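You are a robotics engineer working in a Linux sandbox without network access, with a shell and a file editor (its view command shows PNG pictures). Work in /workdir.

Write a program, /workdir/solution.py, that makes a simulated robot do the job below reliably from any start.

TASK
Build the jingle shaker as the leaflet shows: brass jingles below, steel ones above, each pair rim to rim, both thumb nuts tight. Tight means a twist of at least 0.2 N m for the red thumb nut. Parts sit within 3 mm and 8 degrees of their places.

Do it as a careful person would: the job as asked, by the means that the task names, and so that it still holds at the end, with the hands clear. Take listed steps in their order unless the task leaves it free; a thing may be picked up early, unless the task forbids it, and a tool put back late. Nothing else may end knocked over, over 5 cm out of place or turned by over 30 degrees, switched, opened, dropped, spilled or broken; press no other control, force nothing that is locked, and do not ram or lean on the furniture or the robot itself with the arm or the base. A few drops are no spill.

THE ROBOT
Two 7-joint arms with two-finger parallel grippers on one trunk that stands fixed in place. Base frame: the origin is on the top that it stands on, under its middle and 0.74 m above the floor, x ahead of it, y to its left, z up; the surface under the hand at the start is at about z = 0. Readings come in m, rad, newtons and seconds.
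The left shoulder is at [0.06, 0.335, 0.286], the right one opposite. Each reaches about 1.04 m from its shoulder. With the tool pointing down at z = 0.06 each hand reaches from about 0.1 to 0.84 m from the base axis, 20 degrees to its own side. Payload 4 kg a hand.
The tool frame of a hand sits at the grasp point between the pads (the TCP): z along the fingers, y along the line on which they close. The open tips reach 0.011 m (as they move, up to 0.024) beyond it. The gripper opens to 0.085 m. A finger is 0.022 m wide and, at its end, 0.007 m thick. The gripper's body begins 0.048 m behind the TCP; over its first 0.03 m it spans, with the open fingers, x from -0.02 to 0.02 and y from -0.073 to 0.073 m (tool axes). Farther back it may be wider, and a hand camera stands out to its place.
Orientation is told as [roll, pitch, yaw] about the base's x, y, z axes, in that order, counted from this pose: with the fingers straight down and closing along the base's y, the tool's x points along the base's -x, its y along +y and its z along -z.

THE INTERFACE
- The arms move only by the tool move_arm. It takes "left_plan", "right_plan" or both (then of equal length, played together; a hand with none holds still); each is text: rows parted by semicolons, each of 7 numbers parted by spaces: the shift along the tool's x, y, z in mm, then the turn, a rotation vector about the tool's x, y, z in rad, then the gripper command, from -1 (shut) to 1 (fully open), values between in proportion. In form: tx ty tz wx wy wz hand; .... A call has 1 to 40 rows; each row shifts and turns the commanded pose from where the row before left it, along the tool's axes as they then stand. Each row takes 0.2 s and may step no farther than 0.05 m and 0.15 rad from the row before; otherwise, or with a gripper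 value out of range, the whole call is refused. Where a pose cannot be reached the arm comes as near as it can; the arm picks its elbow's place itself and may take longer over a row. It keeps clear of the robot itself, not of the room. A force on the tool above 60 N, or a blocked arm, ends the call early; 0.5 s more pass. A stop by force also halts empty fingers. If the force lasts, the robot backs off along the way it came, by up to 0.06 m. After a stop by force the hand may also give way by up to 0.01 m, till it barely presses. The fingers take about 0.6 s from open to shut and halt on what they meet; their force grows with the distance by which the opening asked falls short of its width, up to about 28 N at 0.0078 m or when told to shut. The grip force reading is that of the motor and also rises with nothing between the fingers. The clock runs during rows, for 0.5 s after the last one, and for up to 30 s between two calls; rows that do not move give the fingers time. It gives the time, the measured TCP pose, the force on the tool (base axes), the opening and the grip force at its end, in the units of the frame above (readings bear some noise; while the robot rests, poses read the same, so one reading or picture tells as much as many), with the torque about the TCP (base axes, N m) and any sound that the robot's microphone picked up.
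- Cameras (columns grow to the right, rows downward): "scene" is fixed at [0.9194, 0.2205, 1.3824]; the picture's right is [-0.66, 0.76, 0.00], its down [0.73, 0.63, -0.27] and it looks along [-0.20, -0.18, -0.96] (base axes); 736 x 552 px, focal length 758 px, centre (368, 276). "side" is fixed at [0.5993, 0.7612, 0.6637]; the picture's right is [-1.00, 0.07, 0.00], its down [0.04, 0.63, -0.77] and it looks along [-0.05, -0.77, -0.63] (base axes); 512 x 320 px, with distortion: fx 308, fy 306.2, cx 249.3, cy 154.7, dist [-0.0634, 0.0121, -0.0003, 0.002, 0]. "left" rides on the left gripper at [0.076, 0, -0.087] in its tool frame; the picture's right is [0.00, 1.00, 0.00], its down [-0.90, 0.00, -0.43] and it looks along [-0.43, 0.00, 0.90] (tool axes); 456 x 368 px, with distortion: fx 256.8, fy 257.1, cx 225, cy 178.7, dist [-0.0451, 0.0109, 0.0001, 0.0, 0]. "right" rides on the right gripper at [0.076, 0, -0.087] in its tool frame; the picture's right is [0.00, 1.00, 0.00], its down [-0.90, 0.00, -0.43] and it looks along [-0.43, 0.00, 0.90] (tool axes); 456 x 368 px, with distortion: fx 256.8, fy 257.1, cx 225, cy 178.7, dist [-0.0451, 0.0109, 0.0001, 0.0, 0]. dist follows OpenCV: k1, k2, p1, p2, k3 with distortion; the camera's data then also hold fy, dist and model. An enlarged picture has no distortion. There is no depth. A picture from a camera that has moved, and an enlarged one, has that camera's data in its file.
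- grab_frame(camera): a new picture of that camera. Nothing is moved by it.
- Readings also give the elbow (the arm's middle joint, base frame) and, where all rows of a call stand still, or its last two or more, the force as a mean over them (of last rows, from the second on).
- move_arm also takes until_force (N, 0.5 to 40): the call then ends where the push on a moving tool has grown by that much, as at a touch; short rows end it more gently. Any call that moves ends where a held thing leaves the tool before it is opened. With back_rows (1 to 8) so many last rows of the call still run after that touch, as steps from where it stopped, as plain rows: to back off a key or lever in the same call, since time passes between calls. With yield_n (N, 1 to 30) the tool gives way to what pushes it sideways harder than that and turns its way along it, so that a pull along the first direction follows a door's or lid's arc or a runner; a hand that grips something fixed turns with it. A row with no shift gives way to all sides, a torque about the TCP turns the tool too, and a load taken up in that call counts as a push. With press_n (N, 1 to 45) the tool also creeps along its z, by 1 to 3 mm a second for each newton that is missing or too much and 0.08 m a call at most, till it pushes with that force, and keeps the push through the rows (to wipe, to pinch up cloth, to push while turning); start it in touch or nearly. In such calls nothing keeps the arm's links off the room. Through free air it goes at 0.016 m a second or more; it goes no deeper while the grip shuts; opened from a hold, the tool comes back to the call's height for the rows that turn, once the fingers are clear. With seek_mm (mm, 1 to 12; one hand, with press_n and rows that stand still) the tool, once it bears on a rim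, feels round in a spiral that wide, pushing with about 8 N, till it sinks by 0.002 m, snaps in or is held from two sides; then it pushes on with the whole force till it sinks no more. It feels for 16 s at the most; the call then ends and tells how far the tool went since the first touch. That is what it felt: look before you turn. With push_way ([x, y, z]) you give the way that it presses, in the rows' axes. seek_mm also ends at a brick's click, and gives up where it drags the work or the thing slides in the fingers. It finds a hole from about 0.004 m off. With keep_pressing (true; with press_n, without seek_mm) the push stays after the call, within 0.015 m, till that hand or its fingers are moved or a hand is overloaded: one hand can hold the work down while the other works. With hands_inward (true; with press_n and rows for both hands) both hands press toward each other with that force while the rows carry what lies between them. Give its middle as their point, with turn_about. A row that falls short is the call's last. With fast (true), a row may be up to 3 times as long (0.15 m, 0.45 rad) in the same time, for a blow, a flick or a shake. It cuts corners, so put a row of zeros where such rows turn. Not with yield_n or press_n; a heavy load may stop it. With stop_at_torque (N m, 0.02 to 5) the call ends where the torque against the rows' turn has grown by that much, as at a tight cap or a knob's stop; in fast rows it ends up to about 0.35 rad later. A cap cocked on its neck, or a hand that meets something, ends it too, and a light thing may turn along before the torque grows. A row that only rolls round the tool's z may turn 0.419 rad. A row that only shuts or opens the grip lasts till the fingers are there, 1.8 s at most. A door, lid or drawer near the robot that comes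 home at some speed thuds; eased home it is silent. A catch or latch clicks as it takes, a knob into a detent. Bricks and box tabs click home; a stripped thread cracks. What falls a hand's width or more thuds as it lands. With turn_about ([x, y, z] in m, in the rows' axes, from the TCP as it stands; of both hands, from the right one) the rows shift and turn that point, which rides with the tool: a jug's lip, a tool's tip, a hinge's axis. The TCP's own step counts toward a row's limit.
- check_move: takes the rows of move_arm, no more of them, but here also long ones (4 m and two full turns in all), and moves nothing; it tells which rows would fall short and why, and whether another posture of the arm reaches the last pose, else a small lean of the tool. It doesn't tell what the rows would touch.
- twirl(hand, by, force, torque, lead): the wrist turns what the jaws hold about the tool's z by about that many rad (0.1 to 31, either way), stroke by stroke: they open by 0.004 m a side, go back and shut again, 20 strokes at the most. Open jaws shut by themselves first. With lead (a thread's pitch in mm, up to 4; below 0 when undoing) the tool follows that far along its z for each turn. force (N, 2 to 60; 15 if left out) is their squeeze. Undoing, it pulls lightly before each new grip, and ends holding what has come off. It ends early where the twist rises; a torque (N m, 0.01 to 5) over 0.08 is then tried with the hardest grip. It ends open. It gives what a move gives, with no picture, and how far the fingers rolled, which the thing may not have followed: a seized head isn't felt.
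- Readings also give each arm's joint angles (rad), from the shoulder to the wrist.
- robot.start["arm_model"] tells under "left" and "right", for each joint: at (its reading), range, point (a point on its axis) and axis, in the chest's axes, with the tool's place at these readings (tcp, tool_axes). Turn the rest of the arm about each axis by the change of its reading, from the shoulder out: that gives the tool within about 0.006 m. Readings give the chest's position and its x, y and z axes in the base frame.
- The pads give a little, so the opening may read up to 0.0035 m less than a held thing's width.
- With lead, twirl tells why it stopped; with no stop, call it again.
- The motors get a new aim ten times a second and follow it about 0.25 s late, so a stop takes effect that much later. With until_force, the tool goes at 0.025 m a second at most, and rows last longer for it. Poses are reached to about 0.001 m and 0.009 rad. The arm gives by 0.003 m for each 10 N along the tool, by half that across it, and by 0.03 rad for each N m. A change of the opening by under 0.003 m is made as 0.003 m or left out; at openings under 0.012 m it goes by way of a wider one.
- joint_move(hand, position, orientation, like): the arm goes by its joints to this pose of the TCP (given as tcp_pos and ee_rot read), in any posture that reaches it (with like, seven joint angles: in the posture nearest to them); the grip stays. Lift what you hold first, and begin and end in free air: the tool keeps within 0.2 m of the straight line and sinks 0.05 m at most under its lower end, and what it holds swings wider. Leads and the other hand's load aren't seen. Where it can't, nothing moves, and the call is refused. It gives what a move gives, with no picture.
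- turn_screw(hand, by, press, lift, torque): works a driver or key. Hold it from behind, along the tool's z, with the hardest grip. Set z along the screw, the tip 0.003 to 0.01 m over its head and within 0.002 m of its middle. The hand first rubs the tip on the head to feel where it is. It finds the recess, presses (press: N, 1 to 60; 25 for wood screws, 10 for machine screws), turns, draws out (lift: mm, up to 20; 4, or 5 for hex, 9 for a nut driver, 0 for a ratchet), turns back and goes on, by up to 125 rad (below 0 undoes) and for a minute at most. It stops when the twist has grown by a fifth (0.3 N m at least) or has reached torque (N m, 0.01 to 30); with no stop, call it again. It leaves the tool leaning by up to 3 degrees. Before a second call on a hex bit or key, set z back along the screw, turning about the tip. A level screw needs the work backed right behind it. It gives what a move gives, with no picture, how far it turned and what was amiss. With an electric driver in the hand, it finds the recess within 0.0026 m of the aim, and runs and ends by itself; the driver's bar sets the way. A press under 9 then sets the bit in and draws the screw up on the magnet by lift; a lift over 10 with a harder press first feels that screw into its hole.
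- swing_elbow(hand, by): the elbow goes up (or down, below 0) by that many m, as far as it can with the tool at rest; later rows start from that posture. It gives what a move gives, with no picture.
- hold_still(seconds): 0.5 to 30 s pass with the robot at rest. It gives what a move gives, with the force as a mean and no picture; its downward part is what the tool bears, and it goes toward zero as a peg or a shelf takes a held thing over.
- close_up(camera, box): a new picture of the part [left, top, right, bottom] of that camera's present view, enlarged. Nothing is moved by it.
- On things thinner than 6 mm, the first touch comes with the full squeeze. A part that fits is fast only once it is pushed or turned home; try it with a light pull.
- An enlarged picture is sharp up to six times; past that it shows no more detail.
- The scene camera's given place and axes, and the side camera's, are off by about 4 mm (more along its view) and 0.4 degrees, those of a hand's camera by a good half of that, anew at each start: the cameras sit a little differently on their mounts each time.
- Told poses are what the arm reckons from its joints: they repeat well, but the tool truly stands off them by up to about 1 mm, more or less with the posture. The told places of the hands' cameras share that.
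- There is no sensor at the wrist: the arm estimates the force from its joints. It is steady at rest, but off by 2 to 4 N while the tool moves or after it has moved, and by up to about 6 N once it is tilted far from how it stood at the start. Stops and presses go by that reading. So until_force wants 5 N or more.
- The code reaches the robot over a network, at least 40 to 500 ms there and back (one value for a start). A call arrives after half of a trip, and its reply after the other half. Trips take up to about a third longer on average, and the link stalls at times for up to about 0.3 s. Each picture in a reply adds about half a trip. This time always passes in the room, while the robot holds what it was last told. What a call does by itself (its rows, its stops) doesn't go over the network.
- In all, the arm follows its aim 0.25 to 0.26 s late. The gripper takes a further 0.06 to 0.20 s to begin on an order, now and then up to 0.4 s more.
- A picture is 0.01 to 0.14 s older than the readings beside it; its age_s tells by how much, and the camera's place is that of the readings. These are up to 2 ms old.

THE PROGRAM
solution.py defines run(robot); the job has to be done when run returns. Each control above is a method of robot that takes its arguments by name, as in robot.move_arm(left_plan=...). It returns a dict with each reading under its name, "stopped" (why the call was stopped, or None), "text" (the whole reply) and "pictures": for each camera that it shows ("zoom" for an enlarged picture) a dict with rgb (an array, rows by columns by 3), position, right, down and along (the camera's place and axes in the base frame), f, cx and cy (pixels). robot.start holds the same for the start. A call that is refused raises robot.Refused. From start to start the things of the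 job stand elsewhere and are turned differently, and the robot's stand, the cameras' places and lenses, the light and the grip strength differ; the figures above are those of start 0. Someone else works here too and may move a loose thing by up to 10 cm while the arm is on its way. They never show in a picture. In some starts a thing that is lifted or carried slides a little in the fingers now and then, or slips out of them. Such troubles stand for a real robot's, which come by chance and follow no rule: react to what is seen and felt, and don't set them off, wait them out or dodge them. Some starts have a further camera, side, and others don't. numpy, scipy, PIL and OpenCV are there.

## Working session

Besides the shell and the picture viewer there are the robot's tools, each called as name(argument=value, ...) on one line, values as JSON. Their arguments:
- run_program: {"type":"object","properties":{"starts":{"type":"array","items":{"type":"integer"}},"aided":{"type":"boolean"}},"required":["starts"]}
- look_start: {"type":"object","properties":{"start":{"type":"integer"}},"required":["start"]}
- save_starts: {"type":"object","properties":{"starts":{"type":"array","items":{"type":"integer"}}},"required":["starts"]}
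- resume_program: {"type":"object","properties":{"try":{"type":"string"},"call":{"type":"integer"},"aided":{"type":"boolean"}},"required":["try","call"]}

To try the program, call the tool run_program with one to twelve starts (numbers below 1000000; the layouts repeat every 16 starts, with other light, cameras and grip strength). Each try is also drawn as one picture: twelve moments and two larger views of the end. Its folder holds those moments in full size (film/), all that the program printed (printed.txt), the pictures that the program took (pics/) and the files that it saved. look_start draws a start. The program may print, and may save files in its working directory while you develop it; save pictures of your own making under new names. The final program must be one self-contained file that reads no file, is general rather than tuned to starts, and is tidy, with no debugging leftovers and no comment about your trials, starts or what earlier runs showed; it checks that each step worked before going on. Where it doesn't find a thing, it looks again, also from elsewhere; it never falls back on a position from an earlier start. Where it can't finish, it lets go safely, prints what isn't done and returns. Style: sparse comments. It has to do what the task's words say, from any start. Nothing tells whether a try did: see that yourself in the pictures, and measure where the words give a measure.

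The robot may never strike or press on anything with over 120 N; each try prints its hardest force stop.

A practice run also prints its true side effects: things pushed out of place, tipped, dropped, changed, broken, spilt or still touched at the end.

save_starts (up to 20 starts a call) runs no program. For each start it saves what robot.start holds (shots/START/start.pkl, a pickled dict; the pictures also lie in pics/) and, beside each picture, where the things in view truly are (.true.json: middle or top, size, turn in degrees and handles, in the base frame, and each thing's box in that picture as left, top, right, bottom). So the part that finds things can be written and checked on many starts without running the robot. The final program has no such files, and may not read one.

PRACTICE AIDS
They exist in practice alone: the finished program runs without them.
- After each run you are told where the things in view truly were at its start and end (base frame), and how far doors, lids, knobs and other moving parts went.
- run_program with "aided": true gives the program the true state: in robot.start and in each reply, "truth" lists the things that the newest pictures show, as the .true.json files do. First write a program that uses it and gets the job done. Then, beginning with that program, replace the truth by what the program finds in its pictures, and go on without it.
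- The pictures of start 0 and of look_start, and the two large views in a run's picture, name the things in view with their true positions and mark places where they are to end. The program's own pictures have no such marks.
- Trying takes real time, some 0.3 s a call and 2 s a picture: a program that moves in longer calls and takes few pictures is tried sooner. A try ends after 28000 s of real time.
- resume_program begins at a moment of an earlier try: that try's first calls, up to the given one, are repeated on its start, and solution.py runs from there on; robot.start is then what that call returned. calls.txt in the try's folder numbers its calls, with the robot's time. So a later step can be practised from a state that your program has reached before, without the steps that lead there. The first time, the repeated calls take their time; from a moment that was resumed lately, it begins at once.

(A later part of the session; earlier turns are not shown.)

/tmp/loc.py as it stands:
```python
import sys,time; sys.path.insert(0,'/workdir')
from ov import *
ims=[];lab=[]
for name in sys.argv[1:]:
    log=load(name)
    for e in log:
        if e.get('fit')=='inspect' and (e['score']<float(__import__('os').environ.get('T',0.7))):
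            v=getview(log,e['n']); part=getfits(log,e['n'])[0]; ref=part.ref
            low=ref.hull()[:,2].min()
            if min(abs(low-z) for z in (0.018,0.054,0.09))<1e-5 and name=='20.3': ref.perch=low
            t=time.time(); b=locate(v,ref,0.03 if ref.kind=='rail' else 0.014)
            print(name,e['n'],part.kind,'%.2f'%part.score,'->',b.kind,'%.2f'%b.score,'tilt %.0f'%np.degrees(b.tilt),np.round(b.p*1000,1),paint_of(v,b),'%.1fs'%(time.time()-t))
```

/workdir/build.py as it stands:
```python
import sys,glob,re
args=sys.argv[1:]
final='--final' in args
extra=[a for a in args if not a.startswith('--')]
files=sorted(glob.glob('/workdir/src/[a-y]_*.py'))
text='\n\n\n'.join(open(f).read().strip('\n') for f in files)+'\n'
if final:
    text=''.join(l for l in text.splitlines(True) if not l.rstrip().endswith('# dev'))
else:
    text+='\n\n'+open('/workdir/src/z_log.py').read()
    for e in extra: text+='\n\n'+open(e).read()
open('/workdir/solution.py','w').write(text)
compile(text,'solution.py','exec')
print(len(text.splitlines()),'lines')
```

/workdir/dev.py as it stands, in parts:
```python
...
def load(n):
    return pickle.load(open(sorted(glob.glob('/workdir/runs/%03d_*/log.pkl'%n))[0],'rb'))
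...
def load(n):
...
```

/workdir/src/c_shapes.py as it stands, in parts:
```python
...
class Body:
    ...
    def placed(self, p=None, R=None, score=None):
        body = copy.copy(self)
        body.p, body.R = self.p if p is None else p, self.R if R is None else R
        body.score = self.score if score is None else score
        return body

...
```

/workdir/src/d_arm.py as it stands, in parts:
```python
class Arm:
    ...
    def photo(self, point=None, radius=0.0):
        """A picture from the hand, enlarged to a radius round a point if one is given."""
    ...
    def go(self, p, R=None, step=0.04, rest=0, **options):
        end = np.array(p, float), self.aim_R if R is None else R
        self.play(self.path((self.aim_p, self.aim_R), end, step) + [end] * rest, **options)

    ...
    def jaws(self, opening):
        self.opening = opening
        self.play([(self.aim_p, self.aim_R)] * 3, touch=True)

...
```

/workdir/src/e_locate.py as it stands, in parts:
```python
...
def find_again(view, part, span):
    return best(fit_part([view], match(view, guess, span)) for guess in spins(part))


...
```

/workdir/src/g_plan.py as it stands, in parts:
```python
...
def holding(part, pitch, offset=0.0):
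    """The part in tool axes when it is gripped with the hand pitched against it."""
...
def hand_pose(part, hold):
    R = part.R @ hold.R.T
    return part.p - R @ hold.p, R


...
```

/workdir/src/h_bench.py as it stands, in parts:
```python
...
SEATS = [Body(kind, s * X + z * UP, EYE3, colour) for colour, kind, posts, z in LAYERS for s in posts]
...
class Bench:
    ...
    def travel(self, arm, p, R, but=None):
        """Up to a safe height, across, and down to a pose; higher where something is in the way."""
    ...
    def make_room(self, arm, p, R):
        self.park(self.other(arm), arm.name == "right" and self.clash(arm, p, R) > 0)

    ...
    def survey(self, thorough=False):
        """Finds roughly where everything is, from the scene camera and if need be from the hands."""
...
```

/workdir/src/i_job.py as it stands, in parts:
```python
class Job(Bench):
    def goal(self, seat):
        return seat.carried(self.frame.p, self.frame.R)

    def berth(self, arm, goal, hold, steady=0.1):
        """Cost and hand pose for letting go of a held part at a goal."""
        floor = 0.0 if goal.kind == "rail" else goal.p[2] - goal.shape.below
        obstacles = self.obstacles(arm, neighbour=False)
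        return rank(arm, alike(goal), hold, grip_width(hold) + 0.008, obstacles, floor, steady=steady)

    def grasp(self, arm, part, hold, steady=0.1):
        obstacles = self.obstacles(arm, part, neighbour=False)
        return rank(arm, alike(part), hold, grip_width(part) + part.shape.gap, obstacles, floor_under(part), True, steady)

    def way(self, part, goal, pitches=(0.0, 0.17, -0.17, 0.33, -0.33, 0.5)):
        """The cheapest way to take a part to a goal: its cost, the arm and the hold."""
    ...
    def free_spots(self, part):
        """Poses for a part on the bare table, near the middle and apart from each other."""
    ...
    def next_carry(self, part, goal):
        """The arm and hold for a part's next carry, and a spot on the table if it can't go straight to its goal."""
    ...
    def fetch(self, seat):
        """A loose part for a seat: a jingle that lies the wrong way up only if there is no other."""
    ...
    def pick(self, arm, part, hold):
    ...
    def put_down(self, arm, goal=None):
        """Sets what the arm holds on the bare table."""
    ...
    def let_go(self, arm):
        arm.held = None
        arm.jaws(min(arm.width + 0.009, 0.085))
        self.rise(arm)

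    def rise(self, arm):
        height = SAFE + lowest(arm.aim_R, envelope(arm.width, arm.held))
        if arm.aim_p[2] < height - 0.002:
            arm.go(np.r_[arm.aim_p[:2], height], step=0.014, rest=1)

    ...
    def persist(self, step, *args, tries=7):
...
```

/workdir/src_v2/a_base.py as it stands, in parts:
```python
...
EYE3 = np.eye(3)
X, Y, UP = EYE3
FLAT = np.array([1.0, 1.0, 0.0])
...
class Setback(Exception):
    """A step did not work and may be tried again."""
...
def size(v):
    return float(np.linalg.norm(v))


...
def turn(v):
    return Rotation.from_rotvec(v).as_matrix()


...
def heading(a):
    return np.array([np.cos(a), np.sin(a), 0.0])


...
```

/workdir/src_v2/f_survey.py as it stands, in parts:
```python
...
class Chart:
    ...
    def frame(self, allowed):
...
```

```bash
cd /workdir && T=1 python /tmp/loc.py 15.26 17.11 17.5 | awk '{printf "%s %s>%s %s %s %s | ", $3,$4,$6,$7,$9,$(NF-1)}'; echo; python - <<'E'
import pickle
for s in (0,1,5,8,16,18): 
    d=pickle.load(open('/workdir/shots/%d/start.pkl'%s,'rb')); print(s,d['left_tcp_pos'],d['right_tcp_pos'],d['pictures']['scene']['position'])
E
```

```text
dome 0.87>dome 0.86 1 brass | cup 0.86>cup 0.86 2 brass | dome 0.86>dome 0.85 0 brass | cup 0.89>cup 0.89 1 brass | dome 0.84>dome 0.83 1 brass | cup 0.89>cup 0.88 1 brass | dome 0.86>dome 0.87 1 brass | dome 0.86>dome 0.86 1 brass | dome 0.84>dome 0.83 0 brass | spacer 0.95>spacer 0.95 0 black | spacer 0.88>spacer 0.87 0 black | rail 0.86>rail 0.86 1 yellow | cup 0.84>cup 0.84 1 steel | dome 0.85>dome 0.85 0 steel | cup 0.81>cup 0.80 1 steel | dome 0.73>dome 0.73 1 steel | cup 0.82>cup 0.82 1 steel | dome 0.84>dome 0.84 0 steel | dome 0.71>dome 0.70 1 steel | dome 0.81>dome 0.80 1 steel | dome 0.72>dome 0.72 1 steel | spacer 0.94>spacer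 0.92 0 black | spacer 0.88>spacer 0.87 0 black | spacer 0.92>spacer 0.90 0 black | rail 0.87>rail 0.86 1 green | nut 0.76>nut 0.97 0 red | nut 0.79>nut 0.96 0 red | dome 0.78>dome 0.78 0 brass | cup 0.87>cup 0.87 1 brass | dome 0.80>dome 0.79 0 brass | cup 0.87>cup 0.86 1 brass | dome 0.79>dome 0.79 0 brass | cup 0.87>cup 0.87 1 brass | dome 0.80>dome 0.79 0 brass | dome 0.81>dome 0.80 0 brass | dome 0.84>dome 0.84 0 brass | spacer 0.95>spacer 0.95 0 black | spacer 0.88>spacer 0.87 90 black | spacer 0.87>spacer 0.87 90 black | spacer 0.95>spacer 0.95 0 black | rail 0.79>rail 0.81 3 yellow | cup 0.89>cup 0.88 1 steel | dome 0.86>dome 0.86 0 steel | cup 0.90>cup 0.89 1 steel | dome 0.88>dome 0.87 0 steel | cup 0.91>cup 0.91 1 steel | dome 0.86>dome 0.85 0 steel | dome 0.88>dome 0.88 0 steel | dome 0.88>dome 0.88 0 steel | spacer 0.89>spacer 0.89 0 black | spacer 0.89>spacer 0.91 0 black | rail 0.85>rail 0.84 1 green | nut 0.76>nut 0.95 0 red | nut 0.80>nut 0.98 0 red | nut 0.80>nut 0.97 0 red | dome 0.84>dome 0.83 0 brass | cup 0.88>cup 0.88 1 brass | dome 0.83>dome 0.83 0 brass | cup 0.89>cup 0.89 1 brass | dome 0.84>dome 0.84 0 brass | cup 0.91>cup 0.90 1 brass | dome 0.83>dome 0.84 0 brass | dome 0.84>dome 0.83 0 brass | dome 0.86>dome 0.85 0 brass | spacer 0.90>spacer 0.90 0 black | spacer 0.90>spacer 0.89 0 black | rail 0.77>rail 0.77 1 yellow | cup 0.91>cup 0.90 0 steel | dome 0.91>dome 0.91 0 steel | cup 0.92>cup 0.92 0 steel | dome 0.89>dome 0.90 0 steel | cup 0.91>cup 0.90 1 steel | dome 0.90>dome 0.90 0 steel | dome 0.90>dome 0.90 0 steel | dome 0.90>dome 0.90 0 steel | spacer 0.87>spacer 0.87 0 black | spacer 0.88>spacer 0.87 0 black | rail 0.83>rail 0.83 1 green | nut 0.80>nut 0.95 0 red | nut 0.80>nut 0.96 0 red | 
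0 [0.4372, 0.1421, 0.2804] [0.436, -0.1456, 0.3145] [0.9194 0.2205 1.3824]
1 [0.4895, 0.2364, 0.272] [0.4845, -0.2475, 0.3285] [0.8699 0.0809 1.057 ]
5 [0.4419, 0.1277, 0.3232] [0.4891, -0.2367, 0.2433] [ 0.8489 -0.1228  1.0821]
8 [0.4281, 0.1669, 0.2764] [0.4281, -0.1689, 0.3046] [0.877  0.0397 1.0781]
16 [0.4845, 0.2461, 0.2504] [0.484, -0.2477, 0.3058] [0.8323 0.0584 1.0642]
18 [0.4148, 0.1989, 0.3754] [0.396, -0.2342, 0.3755] [ 0.9125 -0.1501  1.0539]
```

```bash
cd /workdir && cat > /tmp/exp.py <<'E'
_old_build=Job.build
def _pinches(self,seed):
    rng=np.random.default_rng(seed)
    self.persist(self.prepare)
    def lay():
        part=self.fetch(SEATS[3]); arm,hold,_=self.next_carry(part,self.goal(SEATS[3])); self.pick(arm,part,hold); self.put_down(arm); return arm
    arm=self.persist(lay); part=self.loose.pop(); home=part.p.copy()
    for n in range(100):
        pitch=rng.choice([0.0,0.1,0.2,0.35,0.55]); depth=rng.choice([-0.0004,0.001,0.003,0.006]); close=rng.choice([0.0433,0.0415,0.038])
        hold=holding(part.placed(np.r_[part.p[:2],0.0006],EYE3),pitch)
        try:
            arm.opening=0.056
            _,p,R=self.grasp(arm,part.placed(np.r_[part.p[:2],0.0006],turn(UP*rng.uniform(0,1))),hold,steady=0.3)
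            arm.go(p+0.02*UP,R,0.02,rest=1)
            part=find_again(arm.photo(part.middle,0.04),part.placed(np.r_[part.p[:2],0.001],EYE3),0.015)
            if part.score<0.5:
                print('LOST',part.score); self.rise(arm); self.survey(); self.loose=[b for b in self.loose if size((b.p-home)*FLAT)>0.1]; arm=self.persist(lay); part=self.loose.pop(); home=part.p.copy(); continue
            part=part.placed(np.r_[part.p[:2],0.0006],R@hold.R)
            p=hand_pose(part,hold)[0]
            arm.opening=0.0475
            arm.go(p+0.004*UP,R,0.005,rest=1)
            arm.go(p-0.003*UP,R,0.002,rest=1,touch=True)
            z0,f0=arm.p[2],arm.force[2]; off=(arm.p-p)@R; w0=arm.width
            arm.go(np.r_[p[:2],z0-depth],R,0.002,rest=1,touch=True)
            arm.jaws(close); w1,s1,f1=arm.width,arm.squeeze,arm.force[2]
            try: arm.go(p+0.012*UP,R,0.002,rest=1,touch=True)
            except Setback: pass
            ok=arm.squeeze>1.5 and arm.width>0.040
            print('PINCH',pitch,depth,close,int(ok),'dz %.1f f0 %.1f off %.1f %.1f w0 %.4f | %.4f %.1f %.1f | %.4f %.1f'%((z0-p[2])*1000,f0,off[0]*1000,off[1]*1000,w0,w1,s1,f1,arm.width,arm.squeeze))
            if ok: arm.go(np.r_[home[:2]+(p-part.p)[:2],p[2]+0.002],R,0.004,touch=True); part=part.placed(np.r_[home[:2],0.0006])
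            arm.jaws(0.056)
        except (Setback,self.robot.Refused) as e:
            print('Setback',e); arm.opening=0.056; arm.go(arm.aim_p+0.02*UP)
def _odd(self):
    self.persist(self.prepare)
    def lay():
        part=self.fetch(SEATS[18]); spot=self.free_spots(part)[0]
        ways=[]
        for a in np.arange(12)*np.pi/6:
            g=spot.placed(spot.p*FLAT+0.0135*UP,turn(-np.pi/2*heading(a))); ways.append((self.way(part,g,(0.7,-0.55,1.0)),g))
        (c,arm,hold),g=min(ways,key=lambda w:w[0][0]); print('NOTE lay',c)
        self.pick(arm,part,hold); self.put_down(arm,g); self.loose[-1].laid=False
    self.persist(lay,tries=2)
    todo={8,17}; old=Job.sight
    def sight(self,arm,seat):
        n=len(self.stack)
        if n in todo:
            todo.discard(n)
            g=self.goal(seat.placed(np.array([0.0,0.07 if n==8 else 0.035,0.125])*[1,np.sign(self.frame.R[1,1]),1],turn(UP*(1.0 if n==8 else 0.35))))
            _,p,R=self.berth(arm,g,arm.held); self.make_room(arm,p,R); self.travel(arm,p,R)
            print('NOTE DROP',g.p); self.lost=g; self.let_go(arm); raise Setback('dropped on purpose')
        return old(self,arm,seat)
    Job.sight=sight; Job.prepare=lambda s:None; Job.tighten=lambda *a:None
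    _old_build(self)
def _build(self):
    x=self.robot.start['left_tcp_pos'][:2]
    for k,v in enumerate([(0.4372,0.1421),(0.4895,0.2364),(0.4419,0.1277)]):
        if size(np.array(x)-v)<0.0006: return _pinches(self,k)
    if size(np.array(x)-(0.4281,0.1669))<0.0006: return _odd(self)
    _old_build(self)
Job.build=_build
E
python build.py /tmp/exp.py
```

```text
1787 lines
```

run_program(starts=[0,1,5,8,7,9,10,13,14,15,22,18])

```text
start 0: the program ran to its end; ended at 1279 s after 865 calls; force stops 1, the hardest at 60 N; side effects: none; picture: runs/021_start0/film.png
truly, at the start (base frame, m): shaker frame middle [0.533, -0.049, 0.051], turned -34.0 degrees; brass jingle middle [0.696, -0.418, 0.025], turned -178.0 degrees; brass jingle middle [0.693, -0.342, 0.025], turned -178.0 degrees; brass jingle middle [0.69, -0.266, 0.025], turned -178.0 degrees; brass jingle middle [0.62, -0.421, 0.021], turned -178.0 degrees; brass jingle middle [0.617, -0.345, 0.021], turned -178.0 degrees; brass jingle middle [0.614, -0.269, 0.021], turned -178.0 degrees; shaker spacer middle [0.548, 0.11, 0.013], turned 4.0 degrees; shaker spacer middle [0.622, 0.264, 0.022], turned -173.0 degrees; yellow shaker rail middle [0.506, 0.308, 0.026], turned -173.0 degrees; steel jingle middle [0.544, -0.424, 0.025], turned -178.0 degrees; steel jingle middle [0.541, -0.348, 0.025], turned -178.0 degrees; steel jingle middle [0.538, -0.272, 0.025], turned -178.0 degrees; steel jingle middle [0.468, -0.427, 0.021], turned -178.0 degrees; steel jingle middle [0.465, -0.351, 0.021], turned -178.0 degrees; steel jingle middle [0.462, -0.275, 0.021], turned -178.0 degrees
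truly, at the end (base frame, m): shaker frame middle [0.533, -0.049, 0.051], turned -34.0 degrees; brass jingle middle [0.696, -0.418, 0.025], turned -178.0 degrees; brass jingle middle [0.693, -0.342, 0.025], turned -178.0 degrees; brass jingle middle [0.69, -0.266, 0.025], turned -178.0 degrees; brass jingle middle [0.62, -0.421, 0.021], turned -178.0 degrees; brass jingle middle [0.617, -0.345, 0.021], turned -178.0 degrees; brass jingle middle [0.448, -0.096, 0.003], turned -158.0 degrees; shaker spacer middle [0.548, 0.11, 0.013], turned 4.0 degrees; shaker spacer middle [0.622, 0.264, 0.022], turned -173.0 degrees; yellow shaker rail middle [0.506, 0.308, 0.026], turned -173.0 degrees; steel jingle middle [0.544, -0.424, 0.025], turned -178.0 degrees; steel jingle middle [0.541, -0.348, 0.025], turned -178.0 degrees; steel jingle middle [0.538, -0.272, 0.025], turned -178.0 degrees; steel jingle middle [0.468, -0.427, 0.021], turned -178.0 degrees; steel jingle middle [0.465, -0.351, 0.021], turned -178.0 degrees; steel jingle middle [0.462, -0.275, 0.021], turned -178.0 degrees
 2.   0.5 -1.2] Tz -0.15 w 0.0381 0.1 q [ 1.   0.7  0.5  2.  -0.3  0.4 -0.7] ed 84 gap 100 stopped in row 5 (right hand): the held thing left the tool; the commanded pose is now the 
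PINCH 0.2 0.003 0.038 0 dz -0.5 f0 4.3 off 0.2 -0.4 w0 0.0479 | 0.0356 4.9 11.6 | 0.0381 0.1
    r 1257.1 [ 0.453  -0.0993  0.0286] e [0.  0.2 0.1] [-1 -2  0] F [ 2.   0.6 -1.1] Tz -0.15 w 0.056 0.0 q [ 1.   0.7  0.5  2.  -0.3  0.4 -0.7] ed 83 gap 100  
    r 1258.3 [ 0.4493 -0.0978  0.0456] e [-0.4  0.2 -0.1] [ 2 -3  5] F [ 2.1 -0.6 -0.6] Tz -0.18 w 0.056 0.0 q [ 1.2  0.8  0.7  2.  -0.3  0.4 -0.9] ed 124 gap 103  
    r 1260.4 [ 0.4498 -0.0981  0.0275] e [ 0.1 -0.4 -0.4] [ 2 -3 -5] F [ 2.3 -0.1  0.5] Tz -0.01 w 0.0479 0.1 q [ 1.2  0.8  0.6  2.  -0.3  0.3 -0.9] ed 123 gap 99  
    r 1262.0 [ 0.45   -0.0976  0.0234] e [0.3 0.1 2.5] [-1  2 -3] F [ 1.2 -0.8  3.8] Tz 0.03 w 0.0479 0.3 q [ 1.2  0.8  0.6  2.  -0.3  0.3 -0.9] ed 122 gap 98  
    r 1263.8 [ 0.4513 -0.0957  0.0231] e [1.6 2.  5.7] [ 3  2 -4] F [ 0.5 -0.4 11.2] Tz 0.06 w 0.0484 1.8 q [ 1.2  0.8  0.6  2.  -0.3  0.3 -0.9] ed 121 gap 98  
    r 1265.8 [ 0.4508 -0.0964  0.024 ] e [1.1 1.3 6.6] [-1 -3 -3] F [ 0.7  1.2 17. ] Tz -0.12 w 0.0428 8.1 q [ 1.2  0.8  0.6  2.  -0.3  0.3 -0.9] ed 122 gap 98  
    r 1267.5 [ 0.4492 -0.0976  0.0279] e [-0.5  0.1 -8. ] [-1 -3 -3] F [ 1.7  0.6 -0.9] Tz -0.22 w 0.0437 0.0 q [ 1.2  0.8  0.6  2.  -0.3  0.3 -0.9] ed 123 gap 99 stopped in row 7 (right hand): the held thing left the tool; the commanded pose is now the 
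PINCH 0.35 0.006 0.0433 0 dz -0.5 f0 3.8 off 0.0 -0.2 w0 0.0479 | 0.0428 8.1 17.0 | 0.0437 0.0
    r 1269.1 [ 0.4494 -0.0973  0.0281] e [0.2 0.3 0.2] [0 0 0] F [ 1.4  0.8 -0.9] Tz -0.22 w 0.0568 0.0 q [ 1.2  0.8  0.6  2.  -0.3  0.3 -0.9] ed 123 gap 99  
    r 1273.9 [ 0.4491 -0.0976  0.1391] e [-0.1  0.   0.2] [ 2 -1  1] F [ 1.6  0.9 -0.4] Tz -0.35 w 0.0568 0.1 q [ 1.3  0.6  0.8  1.9 -0.2  0.6 -1. ] ed 126 gap 121  
  elbow 0.1257 [ 0.4491 -0.0976  0.1391]
  elbow 0.0126 [ 0.4492 -0.0976  0.1387]
  travel right [ 0.47 -0.42  0.39] cost 0.0 1
    r 1279.3 [ 0.4698 -0.4193  0.3903] e [-0.2  0.7  0.3] [ 0 -2  0] F [0.2 0.4 0.8] Tz -0.15 w 0.0568 0.1 q [-0.1  0.2  0.2  1.3 -0.   1.6  0.1] ed 12 gap 139  
Not done. Parts not put on: brass cup, brass cup, brass cup, brass dome, brass dome, brass dome, black spacer, black spacer, yellow rail, steel cup, steel cup, steel cup, steel dome, steel dome, steel dome, black spacer, black spacer, green rail, red nut, red nut. Nuts not tight: 2.

start 1: the program ran to its end; ended at 1573 s after 870 calls; force stops 0; side effects: none; picture: runs/021_start1/film.png
truly, at the start (base frame, m): shaker frame middle [0.494, -0.003, 0.051], turned -160.0 degrees; brass jingle middle [0.649, -0.476, 0.025], turned 172.0 degrees; brass jingle middle [0.66, -0.401, 0.025], turned 172.0 degrees; brass jingle middle [0.671, -0.326, 0.025], turned 172.0 degrees; brass jingle middle [0.574, -0.465, 0.021], turned 172.0 degrees; brass jingle middle [0.585, -0.39, 0.021], turned 172.0 degrees; brass jingle middle [0.596, -0.315, 0.021], turned 172.0 degrees; shaker spacer middle [0.604, 0.183, 0.022], turned 101.0 degrees; shaker spacer middle [0.667, 0.229, 0.022], turned 72.0 degrees; yellow shaker rail middle [0.512, 0.291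, 0.026], turned -179.0 degrees; steel jingle middle [0.499, -0.455, 0.025], turned 172.0 degrees; steel jingle middle [0.51, -0.379, 0.025], turned 172.0 degrees; steel jingle middle [0.521, -0.304, 0.025], turned 172.0 degrees; steel jingle middle [0.424, -0.444, 0.021], turned 172.0 degrees; steel jingle middle [0.434, -0.369, 0.021], turned 172.0 degrees; steel jingle middle [0.445, -0.293, 0.021], turned 172.0 degrees
truly, at the end (base frame, m): 
3 -3  0] F [-4.1 -1.1  7.7] Tz -0.12 w 0.0381 1.2 q [ 0.   0.9 -0.3  1.7  0.1  0.3  0.5] ed 74 gap 96  
    r 1547.1 [ 0.5999 -0.1296  0.036 ] e [-0.2  0.2  0.1] [ 2 -2 -2] F [-3.  -0.5 -0.7] Tz -0.04 w 0.0381 0.0 q [ 0.   0.8 -0.4  1.7  0.1  0.4  0.5] ed 74 gap 96  
PINCH 0.35 0.001 0.038 0 dz 0.4 f0 6.8 off 0.3 -0.1 w0 0.0481 | 0.0381 1.2 7.7 | 0.0381 0.0
    r 1548.9 [ 0.5998 -0.1297  0.0356] e [-0.3  0.1 -0.3] [ 2 -2 -2] F [-3.1 -0.5 -0.8] Tz -0.02 w 0.0559 0.1 q [ 0.   0.8 -0.4  1.7  0.1  0.4  0.5] ed 74 gap 96  
    r 1550.8 [ 0.6046 -0.1271  0.0445] e [-0.4 -0.2  0.3] [ 3 -4  4] F [-3.  -0.5  1.1] Tz -0.12 w 0.0556 0.0 q [ 0.3  0.9 -0.1  1.4  0.1  0.7  0.2] ed 28 gap 87  
    r 1553.7 [ 0.6049 -0.1266  0.0264] e [ 0.2 -0.1 -0.1] [ 3 -4  4] F [-0.7 -1.   1.1] Tz 0.07 w 0.0481 0.0 q [ 0.3  0.9 -0.1  1.5  0.1  0.7  0.2] ed 28 gap 86  
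    r 1555.7 [ 0.6054 -0.1266  0.0224] e [ 0.7 -0.1  2.9] [ 1 -1  1] F [-4.3 -1.3  7. ] Tz -0.05 w 0.0481 0.4 q [ 0.3  0.9 -0.1  1.4  0.1  0.7  0.2] ed 28 gap 85  
    r 1557.3 [ 0.6054 -0.1267  0.0224] e [ 0.7 -0.2  6. ] [ 2 -2  0] F [-4.8 -1.3 11.4] Tz -0.05 w 0.0483 1.2 q [ 0.3  0.9 -0.1  1.4  0.1  0.7  0.2] ed 28 gap 85  
    r 1560.0 [ 0.606  -0.1247  0.0248] e [1.3 1.8 8.4] [-3 -7  3] F [-5.6 -0.3 15.8] Tz -0.18 w 0.0392 17.9 q [ 0.3  0.9 -0.1  1.4  0.1  0.7  0.2] ed 28 gap 85  
    r 1561.8 [ 0.6053 -0.1265  0.0259] e [ 0.6  0.  -8.6] [-1  1 -3] F [-1.2  0.   3. ] Tz -0.07 w 0.0381 0.3 q [ 0.3  0.9 -0.1  1.4  0.1  0.7  0.2] ed 28 gap 85 stopped in row 5 (right hand): the held thing left the tool; the commanded pose is now the 
PINCH 0.1 0.006 0.038 0 dz -0.1 f0 7.0 off 0.5 0.5 w0 0.0481 | 0.0392 17.9 15.8 | 0.0381 0.3
    r 1563.8 [ 0.6053 -0.1267  0.0259] e [ 0.  -0.2  0. ] [2 1 0] F [-1.5 -0.1  2. ] Tz -0.1 w 0.0559 0.0 q [ 0.3  0.9 -0.1  1.4  0.1  0.7  0.2] ed 29 gap 86  
    r 1569.4 [ 0.6056 -0.1264  0.1379] e [0.3 0.1 0.4] [4 1 0] F [-1.9 -0.1 -0.1] Tz -0.12 w 0.0559 0.1 q [ 0.3  0.7 -0.2  1.4  0.1  1.   0.2] ed 27 gap 92  
  travel right [ 0.47 -0.42  0.39] cost 0.0 1
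    r 1572.8 [ 0.4696 -0.42    0.3905] e [-0.4  0.   0.5] [-3 -4 -2] F [-1.3  1.3  0.2] Tz -0.18 w 0.0559 0.1 q [-0.1  0.2  0.1  1.3 -0.   1.6  0. ] ed 6 gap 102  
Not done. Parts not put on: brass cup, brass cup, brass cup, brass dome, brass dome, brass dome, black spacer, black spacer, yellow rail, steel cup, steel cup, steel cup, steel dome, steel dome, steel dome, black spacer, black spacer, green rail, red nut, red nut. Nuts not tight: 2.

start 5: the program ran to its end; ended at 1213 s after 877 calls; force stops 0; side effects: none; picture: runs/021_start5/film.png
truly, at the start (base frame, m): shaker frame middle [0.477, -0.148, 0.051], turned -175.0 degrees; brass jingle middle [0.641, -0.471, 0.025], turned 172.0 degrees; brass jingle middle [0.651, -0.395, 0.025], turned 172.0 degrees; brass jingle middle [0.662, -0.32, 0.025], turned 172.0 degrees; brass jingle middle [0.566, -0.46, 0.021], turned 172.0 degrees; brass jingle middle [0.576, -0.385, 0.021], turned 172.0 degrees; brass jingle middle [0.587, -0.31, 0.021], turned 172.0 degrees; shaker spacer middle [0.555, 0.161, 0.022], turned -62.0 degrees; shaker spacer middle [0.66, 0.231, 0.022], turned 179.0 degrees; yellow shaker rail middle [0.55, 0.289, 0.026], turned 179.0 degrees; steel jingle middle [0.49, -0.45, 0.025], turned 172.0 degrees; steel jingle middle [0.501, -0.374, 0.025], turned 172.0 degrees; steel jingle middle [0.511, -0.299, 0.025], turned 172.0 degrees; steel jingle middle [0.415, -0.439, 0.021], turned 172.0 degrees; steel jingle middle [0.426, -0.364, 0.021], turned 172.0 degrees; steel jingle middle [0.436, -0.289, 0.021], turned 172.0 degrees
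truly, at the end (base frame, m): shaker frame middle [0.477, -0.148, 0.051], turned -175.0 degrees; brass jingle middle [0.641, -0.471, 0.025], turned 172.0 degrees; brass jingle middle [0.651, -0.395, 0.025], turned 172.0 degrees; brass jingle middle [0.662, -0.32, 0.025], turned 172.0 degrees; brass jingle middle [0.566, -0.46, 0.021], turned 172.0 degrees; brass jingle middle [0.576, -0.385, 0.021], turned 172.0 degrees; brass jingle middle [0.52, 0.0, 0.003], turned -135.0 degrees; shaker spacer middle [0.555, 0.161, 0.022], turned -62.0 degrees; shaker spacer middle [0.66, 0.231, 0.022], turned 179.0 degrees; yellow shaker rail middle [0.55, 0.289, 0.026], turned 179.0 degrees; steel jingle middle [0.49, -0.45, 0.025], turned 172.0 degrees; steel jingle middle [0.501, -0.374, 0.025], turned 172.0 degrees; steel jingle middle [0.511, -0.299, 0.025], turned 172.0 degrees; steel jingle middle [0.415, -0.439, 0.021], turned 172.0 degrees; steel jingle middle [0.426, -0.364, 0.021], turned 172.0 degrees; steel jingle middle [0.436, -0.289, 0.021], turned 172.0 degrees
 -3 -2] F [-1.1 -0.5  0.7] Tz -0.22 w 0.0416 1.1 q [ 0.7  0.9  0.1  1.5 -0.   0.7 -0.7] ed 19 gap 91 stopped in row 3 (right hand): the held thing left the tool; the commanded pose is now the 
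Setback stopped in row 3 (right hand): the held thing left the tool; the commanded pose is now the measured one
    r 1193.1 [0.5318 0.0021 0.0428] e [ 0.3  0.1 -1.3] [0 0 0] F [-0.8  1.9 -2.1] Tz -0.42 w 0.0568 0.0 q [ 0.7  0.9  0.1  1.4 -0.   0.8 -0.7] ed 19 gap 94  
    r 1194.2 [0.5244 0.0008 0.0458] e [ 0.4 -0.3  0.1] [ 3  1 -3] F [-0.4  0.4  0. ] Tz -0.06 w 0.0568 0.0 q [ 1.   0.8  0.3  1.7  0.1  0.4 -0.9] ed 58 gap 88  
    r 1196.0 [0.5242 0.003  0.0271] e [-0.3  0.  -0.8] [ 2  1 -3] F [0.3 0.5 0.5] Tz 0.02 w 0.0476 0.1 q [ 1.   0.8  0.3  1.7  0.1  0.4 -0.9] ed 59 gap 84  
    r 1197.6 [0.5244 0.0034 0.024 ] e [-0.1  0.4  3.1] [ 2  1 -3] F [-3.8 -0.1  5.1] Tz -0.01 w 0.0484 1.4 q [ 1.   0.8  0.3  1.7  0.1  0.4 -0.9] ed 60 gap 83  
    r 1198.7 [0.5244 0.0034 0.0239] e [-0.1  0.4  5.9] [ 2 -1 -3] F [-5.3 -0.3 10.3] Tz -0.05 w 0.0484 2.0 q [ 1.   0.8  0.3  1.7  0.1  0.4 -0.9] ed 60 gap 83  
    r 1200.1 [0.5247 0.0032 0.0246] e [0.2 0.2 6.6] [ 2 -1  4] F [-3.6 -0.6 10.2] Tz -0.12 w 0.0428 5.1 q [ 1.   0.8  0.3  1.7  0.1  0.4 -0.9] ed 59 gap 84  
    r 1202.7 [0.524  0.0024 0.0355] e [-0.5 -0.6 -0.4] [ 2 -1  6] F [-1.4  1.  -2.9] Tz -0.33 w 0.0428 4.2 q [ 1.   0.8  0.3  1.7  0.1  0.4 -0.9] ed 59 gap 86  
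PINCH 0.35 0.006 0.0433 1 dz 0.1 f0 5.1 off -0.1 -0.4 w0 0.0484 | 0.0428 5.1 10.2 | 0.0428 4.2
    r 1203.8 [ 0.5222 -0.0003  0.0253] e [-0.4 -0.8 -0.6] [ 2 -1  6] F [-0.2  3.4  1. ] Tz -0.31 w 0.0428 3.6 q [ 1.   0.8  0.3  1.7  0.1  0.4 -0.9] ed 60 gap 84  
    r 1205.2 [ 0.5222 -0.0003  0.0254] e [-0.4 -0.8 -0.5] [ 2 -1  6] F [-0.2  3.4  1.2] Tz -0.3 w 0.0564 0.1 q [ 1.   0.8  0.3  1.7  0.1  0.4 -0.9] ed 59 gap 84  
    r 1209.9 [0.5228 0.0002 0.1393] e [ 0.2 -0.3  0.3] [ 2 -1  6] F [-0.5  0.8 -1.3] Tz -0.36 w 0.0564 0.0 q [ 1.   0.6  0.3  1.6  0.1  0.7 -0.9] ed 50 gap 103  
  travel right [ 0.47 -0.42  0.39] cost 0.0 1
    r 1213.0 [ 0.4692 -0.4198  0.3905] e [-0.8  0.2  0.5] [ 2 -2 -3] F [-0.4  0.8 -2.3] Tz -0.11 w 0.056 0.0 q [ 0.1  0.3  0.4  1.3 -0.1  1.6  0.1] ed 32 gap 126  
Not done. Parts not put on: brass cup, brass cup, brass cup, brass dome, brass dome, brass dome, black spacer, black spacer, yellow rail, steel cup, steel cup, steel cup, steel dome, steel dome, steel dome, black spacer, black spacer, green rail, red nut, red nut. Nuts not tight: 2.

start 8: the program ran to its end; ended at 1241 s after 670 calls; force stops 0; side effects: none; picture: runs/021_start8/film.png
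truly, at the start (base frame, m): shaker frame middle [0.534, -0.028, 0.051], turned -15.0 degrees; brass jingle middle [0.706, -0.35, 0.025], turned -178.0 degrees; brass jingle middle [0.703, -0.274, 0.025], turned -178.0 degrees; brass jingle middle [0.7, -0.198, 0.025], turned -178.0 degrees; brass jingle middle [0.63, -0.353, 0.021], turned -178.0 degrees; brass jingle middle [0.627, -0.277, 0.021], turned -178.0 degrees; brass jingle middle [0.624, -0.201, 0.021], turned -178.0 degrees; shaker spacer middle [0.526, 0.184, 0.01], turned -174.0 degrees; shaker spacer middle [0.628, 0.286, 0.022], turned -175.0 degrees; yellow shaker rail middle [0.514, 0.334, 0.026], turned -175.0 degrees; steel jingle middle [0.554, -0.356, 0.025], turned -178.0 degrees; steel jingle middle [0.551, -0.28, 0.025], turned -178.0 degrees; steel jingle middle [0.548, -0.204, 0.025], turned -178.0 degrees; steel jingle middle [0.478, -0.359, 0.021], turned -178.0 degrees; steel jingle middle [0.475, -0.283, 0.021], turned -178.0 degrees; steel jingle middle [0.472, -0.207, 0.021], turned -178.0 degrees
truly, at the end (base frame, m): shaker frame middle [0.535, -0.032, 0.051], turned -16.0 degrees; brass jingle middle [0.546, -0.034, 0.021], turned -178.0 degrees; brass jingle middle [0.493, -0.02, 0.021], turned -175.0 degrees; brass jingle middle [0.438, -0.005, 0.021], turned -176.0 degrees; brass jingle middle [0.546, -0.035, 0.026], turned -179.0 degrees; brass jingle middle [0.493, -0.02, 0.026], turned -174.0 degrees; brass jingle middle [0.439, -0.006, 0.026], turned -175.0 degrees; shaker spacer middle [0.389, 0.01, 0.031], turned 152.0 degrees; shaker spacer middle [0.596, -0.05, 0.067], turned -171.0 degrees; yellow shaker rail middle [0.492, -0.021, 0.049], turned 164.0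 degrees; steel jingle middle [0.546, -0.035, 0.057], turned 178.0 degrees; steel jingle middle [0.491, -0.021, 0.057], turned 177.0 degrees; steel jingle middle [0.438, -0.006, 0.057], turned -177.0 degrees; steel jingle middle [0.545, -0.035, 0.062], turned 178.0 degrees; steel jingle middle [0.491, -0.021, 0.062], turned 178.0 degrees; steel jingle middle [0.438, -0.006, 0.062], turned -176.0 degrees
 0.39] cost 0.0 1
    l 1201.7 [0.4711 0.419  0.3923] e [ 1.1 -1.   2.3] [ 0 -1 -2] F [-0.4  0.4 -1.2] Tz -0.04 w 0.0464 0.0 q [ 0.1  0.3  0.4  1.3 -0.1  1.6  0.1] ed 28 gap 86  
survey False (0.9485829472541809, array([ 0.49, -0.02,  0.  ]), -0.25818530717958615) True
loose green 0.99 (0.528 0.025); red 0.85 (0.375 0.265); red 0.31 (0.508 0.087);
  travel left [0.5775 0.0043 0.2038] cost 0.0 1
    l 1214.6 [0.5779 0.0034 0.205 ] e [ 0.4 -0.9  1.2] [ 2 -1 -4] F [ 0.8  0.  -2.2] Tz 0.22 w 0.0566 0.2 q [ 0.6  0.8  0.1  1.  -0.1  1.4 -0.1] ed 14 gap 59  
    l 1215.8 [0.5779 0.0037 0.2051] e [ 0.4 -0.6  1.3] [ 2 -1 -2] F [ 0.8  0.  -2.3] Tz 0.23 w 0.0566 0.0 q [ 0.6  0.8  0.1  1.  -0.1  1.4 -0.1] ed 14 gap 59  
  FIT inspect #181 rail green score 0.84 [524.6  25.1  11.3] d [ -2.8   0.1 -13.7] tilt 1.2 yaw 169.04
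way 36.0078 left [-0.06    0.      0.0137] 0.0
relay 36.0304 0.2199 left [-0.06    0.      0.0137] 0.0 [ 0.3875 -0.105   0.01  ] [-0. -0.  1.]
  travel left [0.5833 0.0134 0.0657] cost 0.0 1
    l 1223.4 [0.5834 0.0132 0.1381] e [ 0.1 -0.2  1. ] [-2 -2  1] F [-0.7  1.6 -0.9] Tz 0.06 w 0.0468 0.0 q [ 0.6  0.9  0.2  1.1 -0.1  1.2 -0.3] ed 26 gap 56  
    l 1227.2 [0.5835 0.0129 0.066 ] e [ 0.2 -0.5  0.3] [ 0 -2  1] F [-0.6 -0.2  1.6] Tz 0.07 w 0.0464 0.1 q [ 0.6  0.9  0.2  1.2 -0.2  1.  -0.3] ed 27 gap 48  
    l 1228.3 [0.5836 0.0129 0.0665] e [ 0.3 -0.5  0.8] [ 0 -4  1] F [-0.6 -0.2  1.6] Tz 0.06 w 0.0464 0.1 q [ 0.6  0.9  0.2  1.2 -0.2  1.  -0.3] ed 27 gap 48  
  FIT before pick #182 rail green score 0.84 [524.4  25.2  11.1] d [-0.3  0.2 -0.2] tilt 1.1 yaw 169.10
    l 1229.9 [0.5832 0.0134 0.0557] e [-0.1 -0.5  0.9] [ 0  0 -1] F [-0.8  0.3  0.3] Tz 0.09 w 0.0468 0.2 q [ 0.6  1.   0.2  1.2 -0.2  1.  -0.2] ed 25 gap 47  
    l 1232.4 [0.5844 0.0128 0.0341] e [ 1.1 -1.1  9.3] [-21   0  -1] F [-0.8  0.3  0.1] Tz 0.11 w 0.0468 0.2 q [ 0.6  1.   0.2  1.2 -0.2  1.  -0.2] ed 21 gap 45 stopped in row 8 (left hand): the force on the tool changed by as much as was asked; the c 
Setback: the fingers met something beside the rail
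    l 1236.2 [0.5847 0.0118 0.1382] e [ 0.3 -1.  -0.8] [ 3 -2  0] F [ 0.9 -0.2 -1.9] Tz -0.14 w 0.0464 0.0 q [ 0.6  0.9  0.2  1.1 -0.2  1.2 -0.3] ed 20 gap 57  
  travel left [0.47 0.42 0.39] cost 0.0 1
    l 1240.7 [0.4704 0.4196 0.3917] e [ 0.4 -0.4  1.7] [ 8 -3 -5] F [ 0.2 -0.3 -0.2] Tz 0.18 w 0.0464 0.1 q [ 0.1  0.3  0.4  1.3 -0.1  1.6  0.1] ed 26 gap 86  
Not done. Parts not put on: green rail, red nut, red nut. Nuts not tight: 2.

start 7: the program ran to its end; ended at 1474 s after 729 calls; force stops 0; side effects: none; picture: runs/021_start7/film.png
truly, at the start (base frame, m): shaker frame middle [0.504, -0.055, 0.051], turned -70.0 degrees; brass jingle middle [0.63, -0.496, 0.025], turned 167.0 degrees; brass jingle middle [0.647, -0.422, 0.025], turned 167.0 degrees; brass jingle middle [0.663, -0.348, 0.025], turned 167.0 degrees; brass jingle middle [0.556, -0.48, 0.021], turned 167.0 degrees; brass jingle middle [0.572, -0.405, 0.021], turned 167.0 degrees; brass jingle middle [0.589, -0.331, 0.021], turned 167.0 degrees; shaker spacer middle [0.509, 0.177, 0.022], turned 103.0 degrees; shaker spacer middle [0.687, 0.243, 0.013], turned 45.0 degrees; yellow shaker rail middle [0.517, 0.287, 0.026], turned -178.0 degrees; steel jingle middle [0.482, -0.463, 0.025], turned 167.0 degrees; steel jingle middle [0.498, -0.389, 0.025], turned 167.0 degrees; steel jingle middle [0.515, -0.314, 0.025], turned 167.0 degrees; steel jingle middle [0.407, -0.446, 0.021], turned 167.0 degrees; steel jingle middle [0.424, -0.372, 0.021], turned 167.0 degrees; steel jingle middle [0.441, -0.298, 0.021], turned 167.0 degrees
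truly, at the end (base frame, m): shaker frame middle [0.501, -0.059, 0.051], turned -72.0 degrees; brass jingle middle [0.505, -0.07, 0.021], turned 145.0 degrees; brass jingle middle [0.488, -0.016, 0.021], turned 141.0 degrees; brass jingle middle [0.47, 0.037, 0.021], turned 156.0 degrees; brass jingle middle [0.505, -0.07, 0.026], turned -146.0 degrees; brass jingle middle [0.488, -0.016, 0.026], turned 157.0 degrees; brass jingle middle [0.47, 0.037, 0.026], turned 161.0 degrees; shaker spacer middle [0.521, -0.118, 0.031], turned 90.0 degrees; shaker spacer middle [0.454, 0.087, 0.067], turned 47.0 degrees; yellow shaker rail middle [0.487, -0.016, 0.049], turned 108.0 degrees; steel jingle middle [0.505, -0.069, 0.057], turned 156.0 degrees; steel jingle middle [0.488, -0.016, 0.057], turned 142.0 degrees; steel jingle middle [0.47, 0.037, 0.057], turned 156.0 degrees; steel jingle middle [0.505, -0.07, 0.062], turned 171.0 degrees; steel jingle middle [0.488, -0.016, 0.062], turned 171.0 degrees; steel jingle middle [0.469, 0.036, 0.062], turned 156.0 degrees
.4539 0.0874 0.1188] e [0.1 1.  0.2] [0 0 3] F [-2.6  1.8 -0.5] Tz 0.07 w 0.0266 31.9 q [ 0.3  0.6 -0.4  1.7  0.3  0.9  0.3] ed 73 gap 118  
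    l 1441.8 [0.4543 0.086  0.1187] e [ 0.5 -0.4  0.1] [-3  0  3] F [-0.1 -0.1 -1.3] Tz 0.01 w 0.0363 0.1 q [ 0.9  0.6  0.5  1.7 -0.3  0.9 -0.3] ed 71 gap 104  
    l 1445.6 [0.4539 0.087  0.1186] e [0.1 0.6 0. ] [-3 -2  4] F [ 0.1  1.3 -1.1] Tz 0.14 w 0.0266 32.0 q [ 0.1  0.7 -0.7  1.7  0.6  0.9  0.5] ed 125 gap 120  
    l 1448.5 [0.4542 0.0863 0.1184] e [ 0.4 -0.1 -0.2] [-3  1  6] F [-0.7 -1.1 -2. ] Tz -0.02 w 0.0355 0.1 q [ 1.   0.7  0.8  1.7 -0.6  1.  -0.5] ed 124 gap 96  
    l 1451.0 [0.4538 0.0868 0.1183] e [ 0.   0.4 -0.3] [   0   -6 1523] F [ 0.   0.8 -0.1] Tz 0.03 w 0.0266 31.8 q [ 0.6  0.6  0.1  1.7 -0.1  0.8 -0.1] ed 14 gap 111 stopped in row 4 (left hand): the torque grew by the amount asked; the commanded pose is n 
    l 1452.8 [0.4541 0.0873 0.1182] e [ 0.3  0.9 -0.4] [ 4 -4  9] F [-0.2  0.7  0.1] Tz 0.13 w 0.0363 0.1 q [ 0.6  0.6  0.1  1.7 -0.1  0.8 -0.1] ed 13 gap 111  
    l 1454.7 [0.454  0.0869 0.1183] e [ 0.2  0.5 -0.3] [  0  -3 571] F [ 0.1 -0.2 -1.4] Tz -0.06 w 0.0263 31.8 q [ 0.6  0.6  0.1  1.7 -0.1  0.8 -0. ] ed 11 gap 111 stopped in row 3 (left hand): the torque grew by the amount asked; the commanded pose is n 
NOTE proofs 2 0.0
    l 1456.5 [0.454  0.0869 0.1183] e [0. 0. 0.] [-1  0  5] F [ 0.1 -0.1 -1.9] Tz 0.15 w 0.0355 0.0 q [ 0.6  0.6  0.1  1.7 -0.1  0.8 -0. ] ed 11 gap 111  
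    l 1458.1 [0.4537 0.0872 0.1405] e [-0.3  0.3  0.6] [-1  0  5] F [ 0.  -0.2 -2.4] Tz -0.06 w 0.0355 0.1 q [ 0.6  0.5  0.1  1.7 -0.1  0.9 -0. ] ed 11 gap 113  
  FIT nut #181 nut red score 0.94 [454.   86.5 105.1] d [0.2 0.  0.1] tilt 0.6 
    r 1460.9 [ 0.5458 -0.1962  0.0269] e [-0.1 -0.9  0.1] [-4 -1  1] F [ 0.3 -0.7 -0.2] Tz 0.05 w 0.0377 0.1 q [ 0.3  0.8  0.2  1.6 -0.5  0.8 -1. ] ed 43 gap 62  
    r 1463.9 [ 0.5456 -0.1957  0.1418] e [-0.3 -0.4  0.5] [-4 -1  1] F [ 0.7 -1.7  0.1] Tz -0.04 w 0.0377 0.0 q [ 0.3  0.6  0.3  1.5 -0.4  1.1 -1.1] ed 45 gap 71  
  travel left [0.47 0.42 0.39] cost 0.0 1
    l 1470.2 [0.4675 0.4201 0.3905] e [-2.5  0.1  0.5] [ 4 -3  5] F [-0.7  0.5 -1.1] Tz -0.03 w 0.0355 0.0 q [ 0.1  0.2  0.4  1.3 -0.1  1.6  0.1] ed 28 gap 123  
  travel right [ 0.47 -0.42  0.39] cost 0.0 1
    r 1473.2 [ 0.4685 -0.4196  0.3914] e [-1.5  0.4  1.4] [-3 -1 -2] F [ 2.5 -0.5  0. ] Tz -0.08 w 0.0377 0.1 q [-0.   0.2  0.3  1.3 -0.1  1.6  0.1] ed 18 gap 85  
The shaker is built and both nuts are tight.

start 9: the program ran to its end; ended at 1218 s after 728 calls; force stops 0; side effects: none; picture: runs/021_start9/film.png
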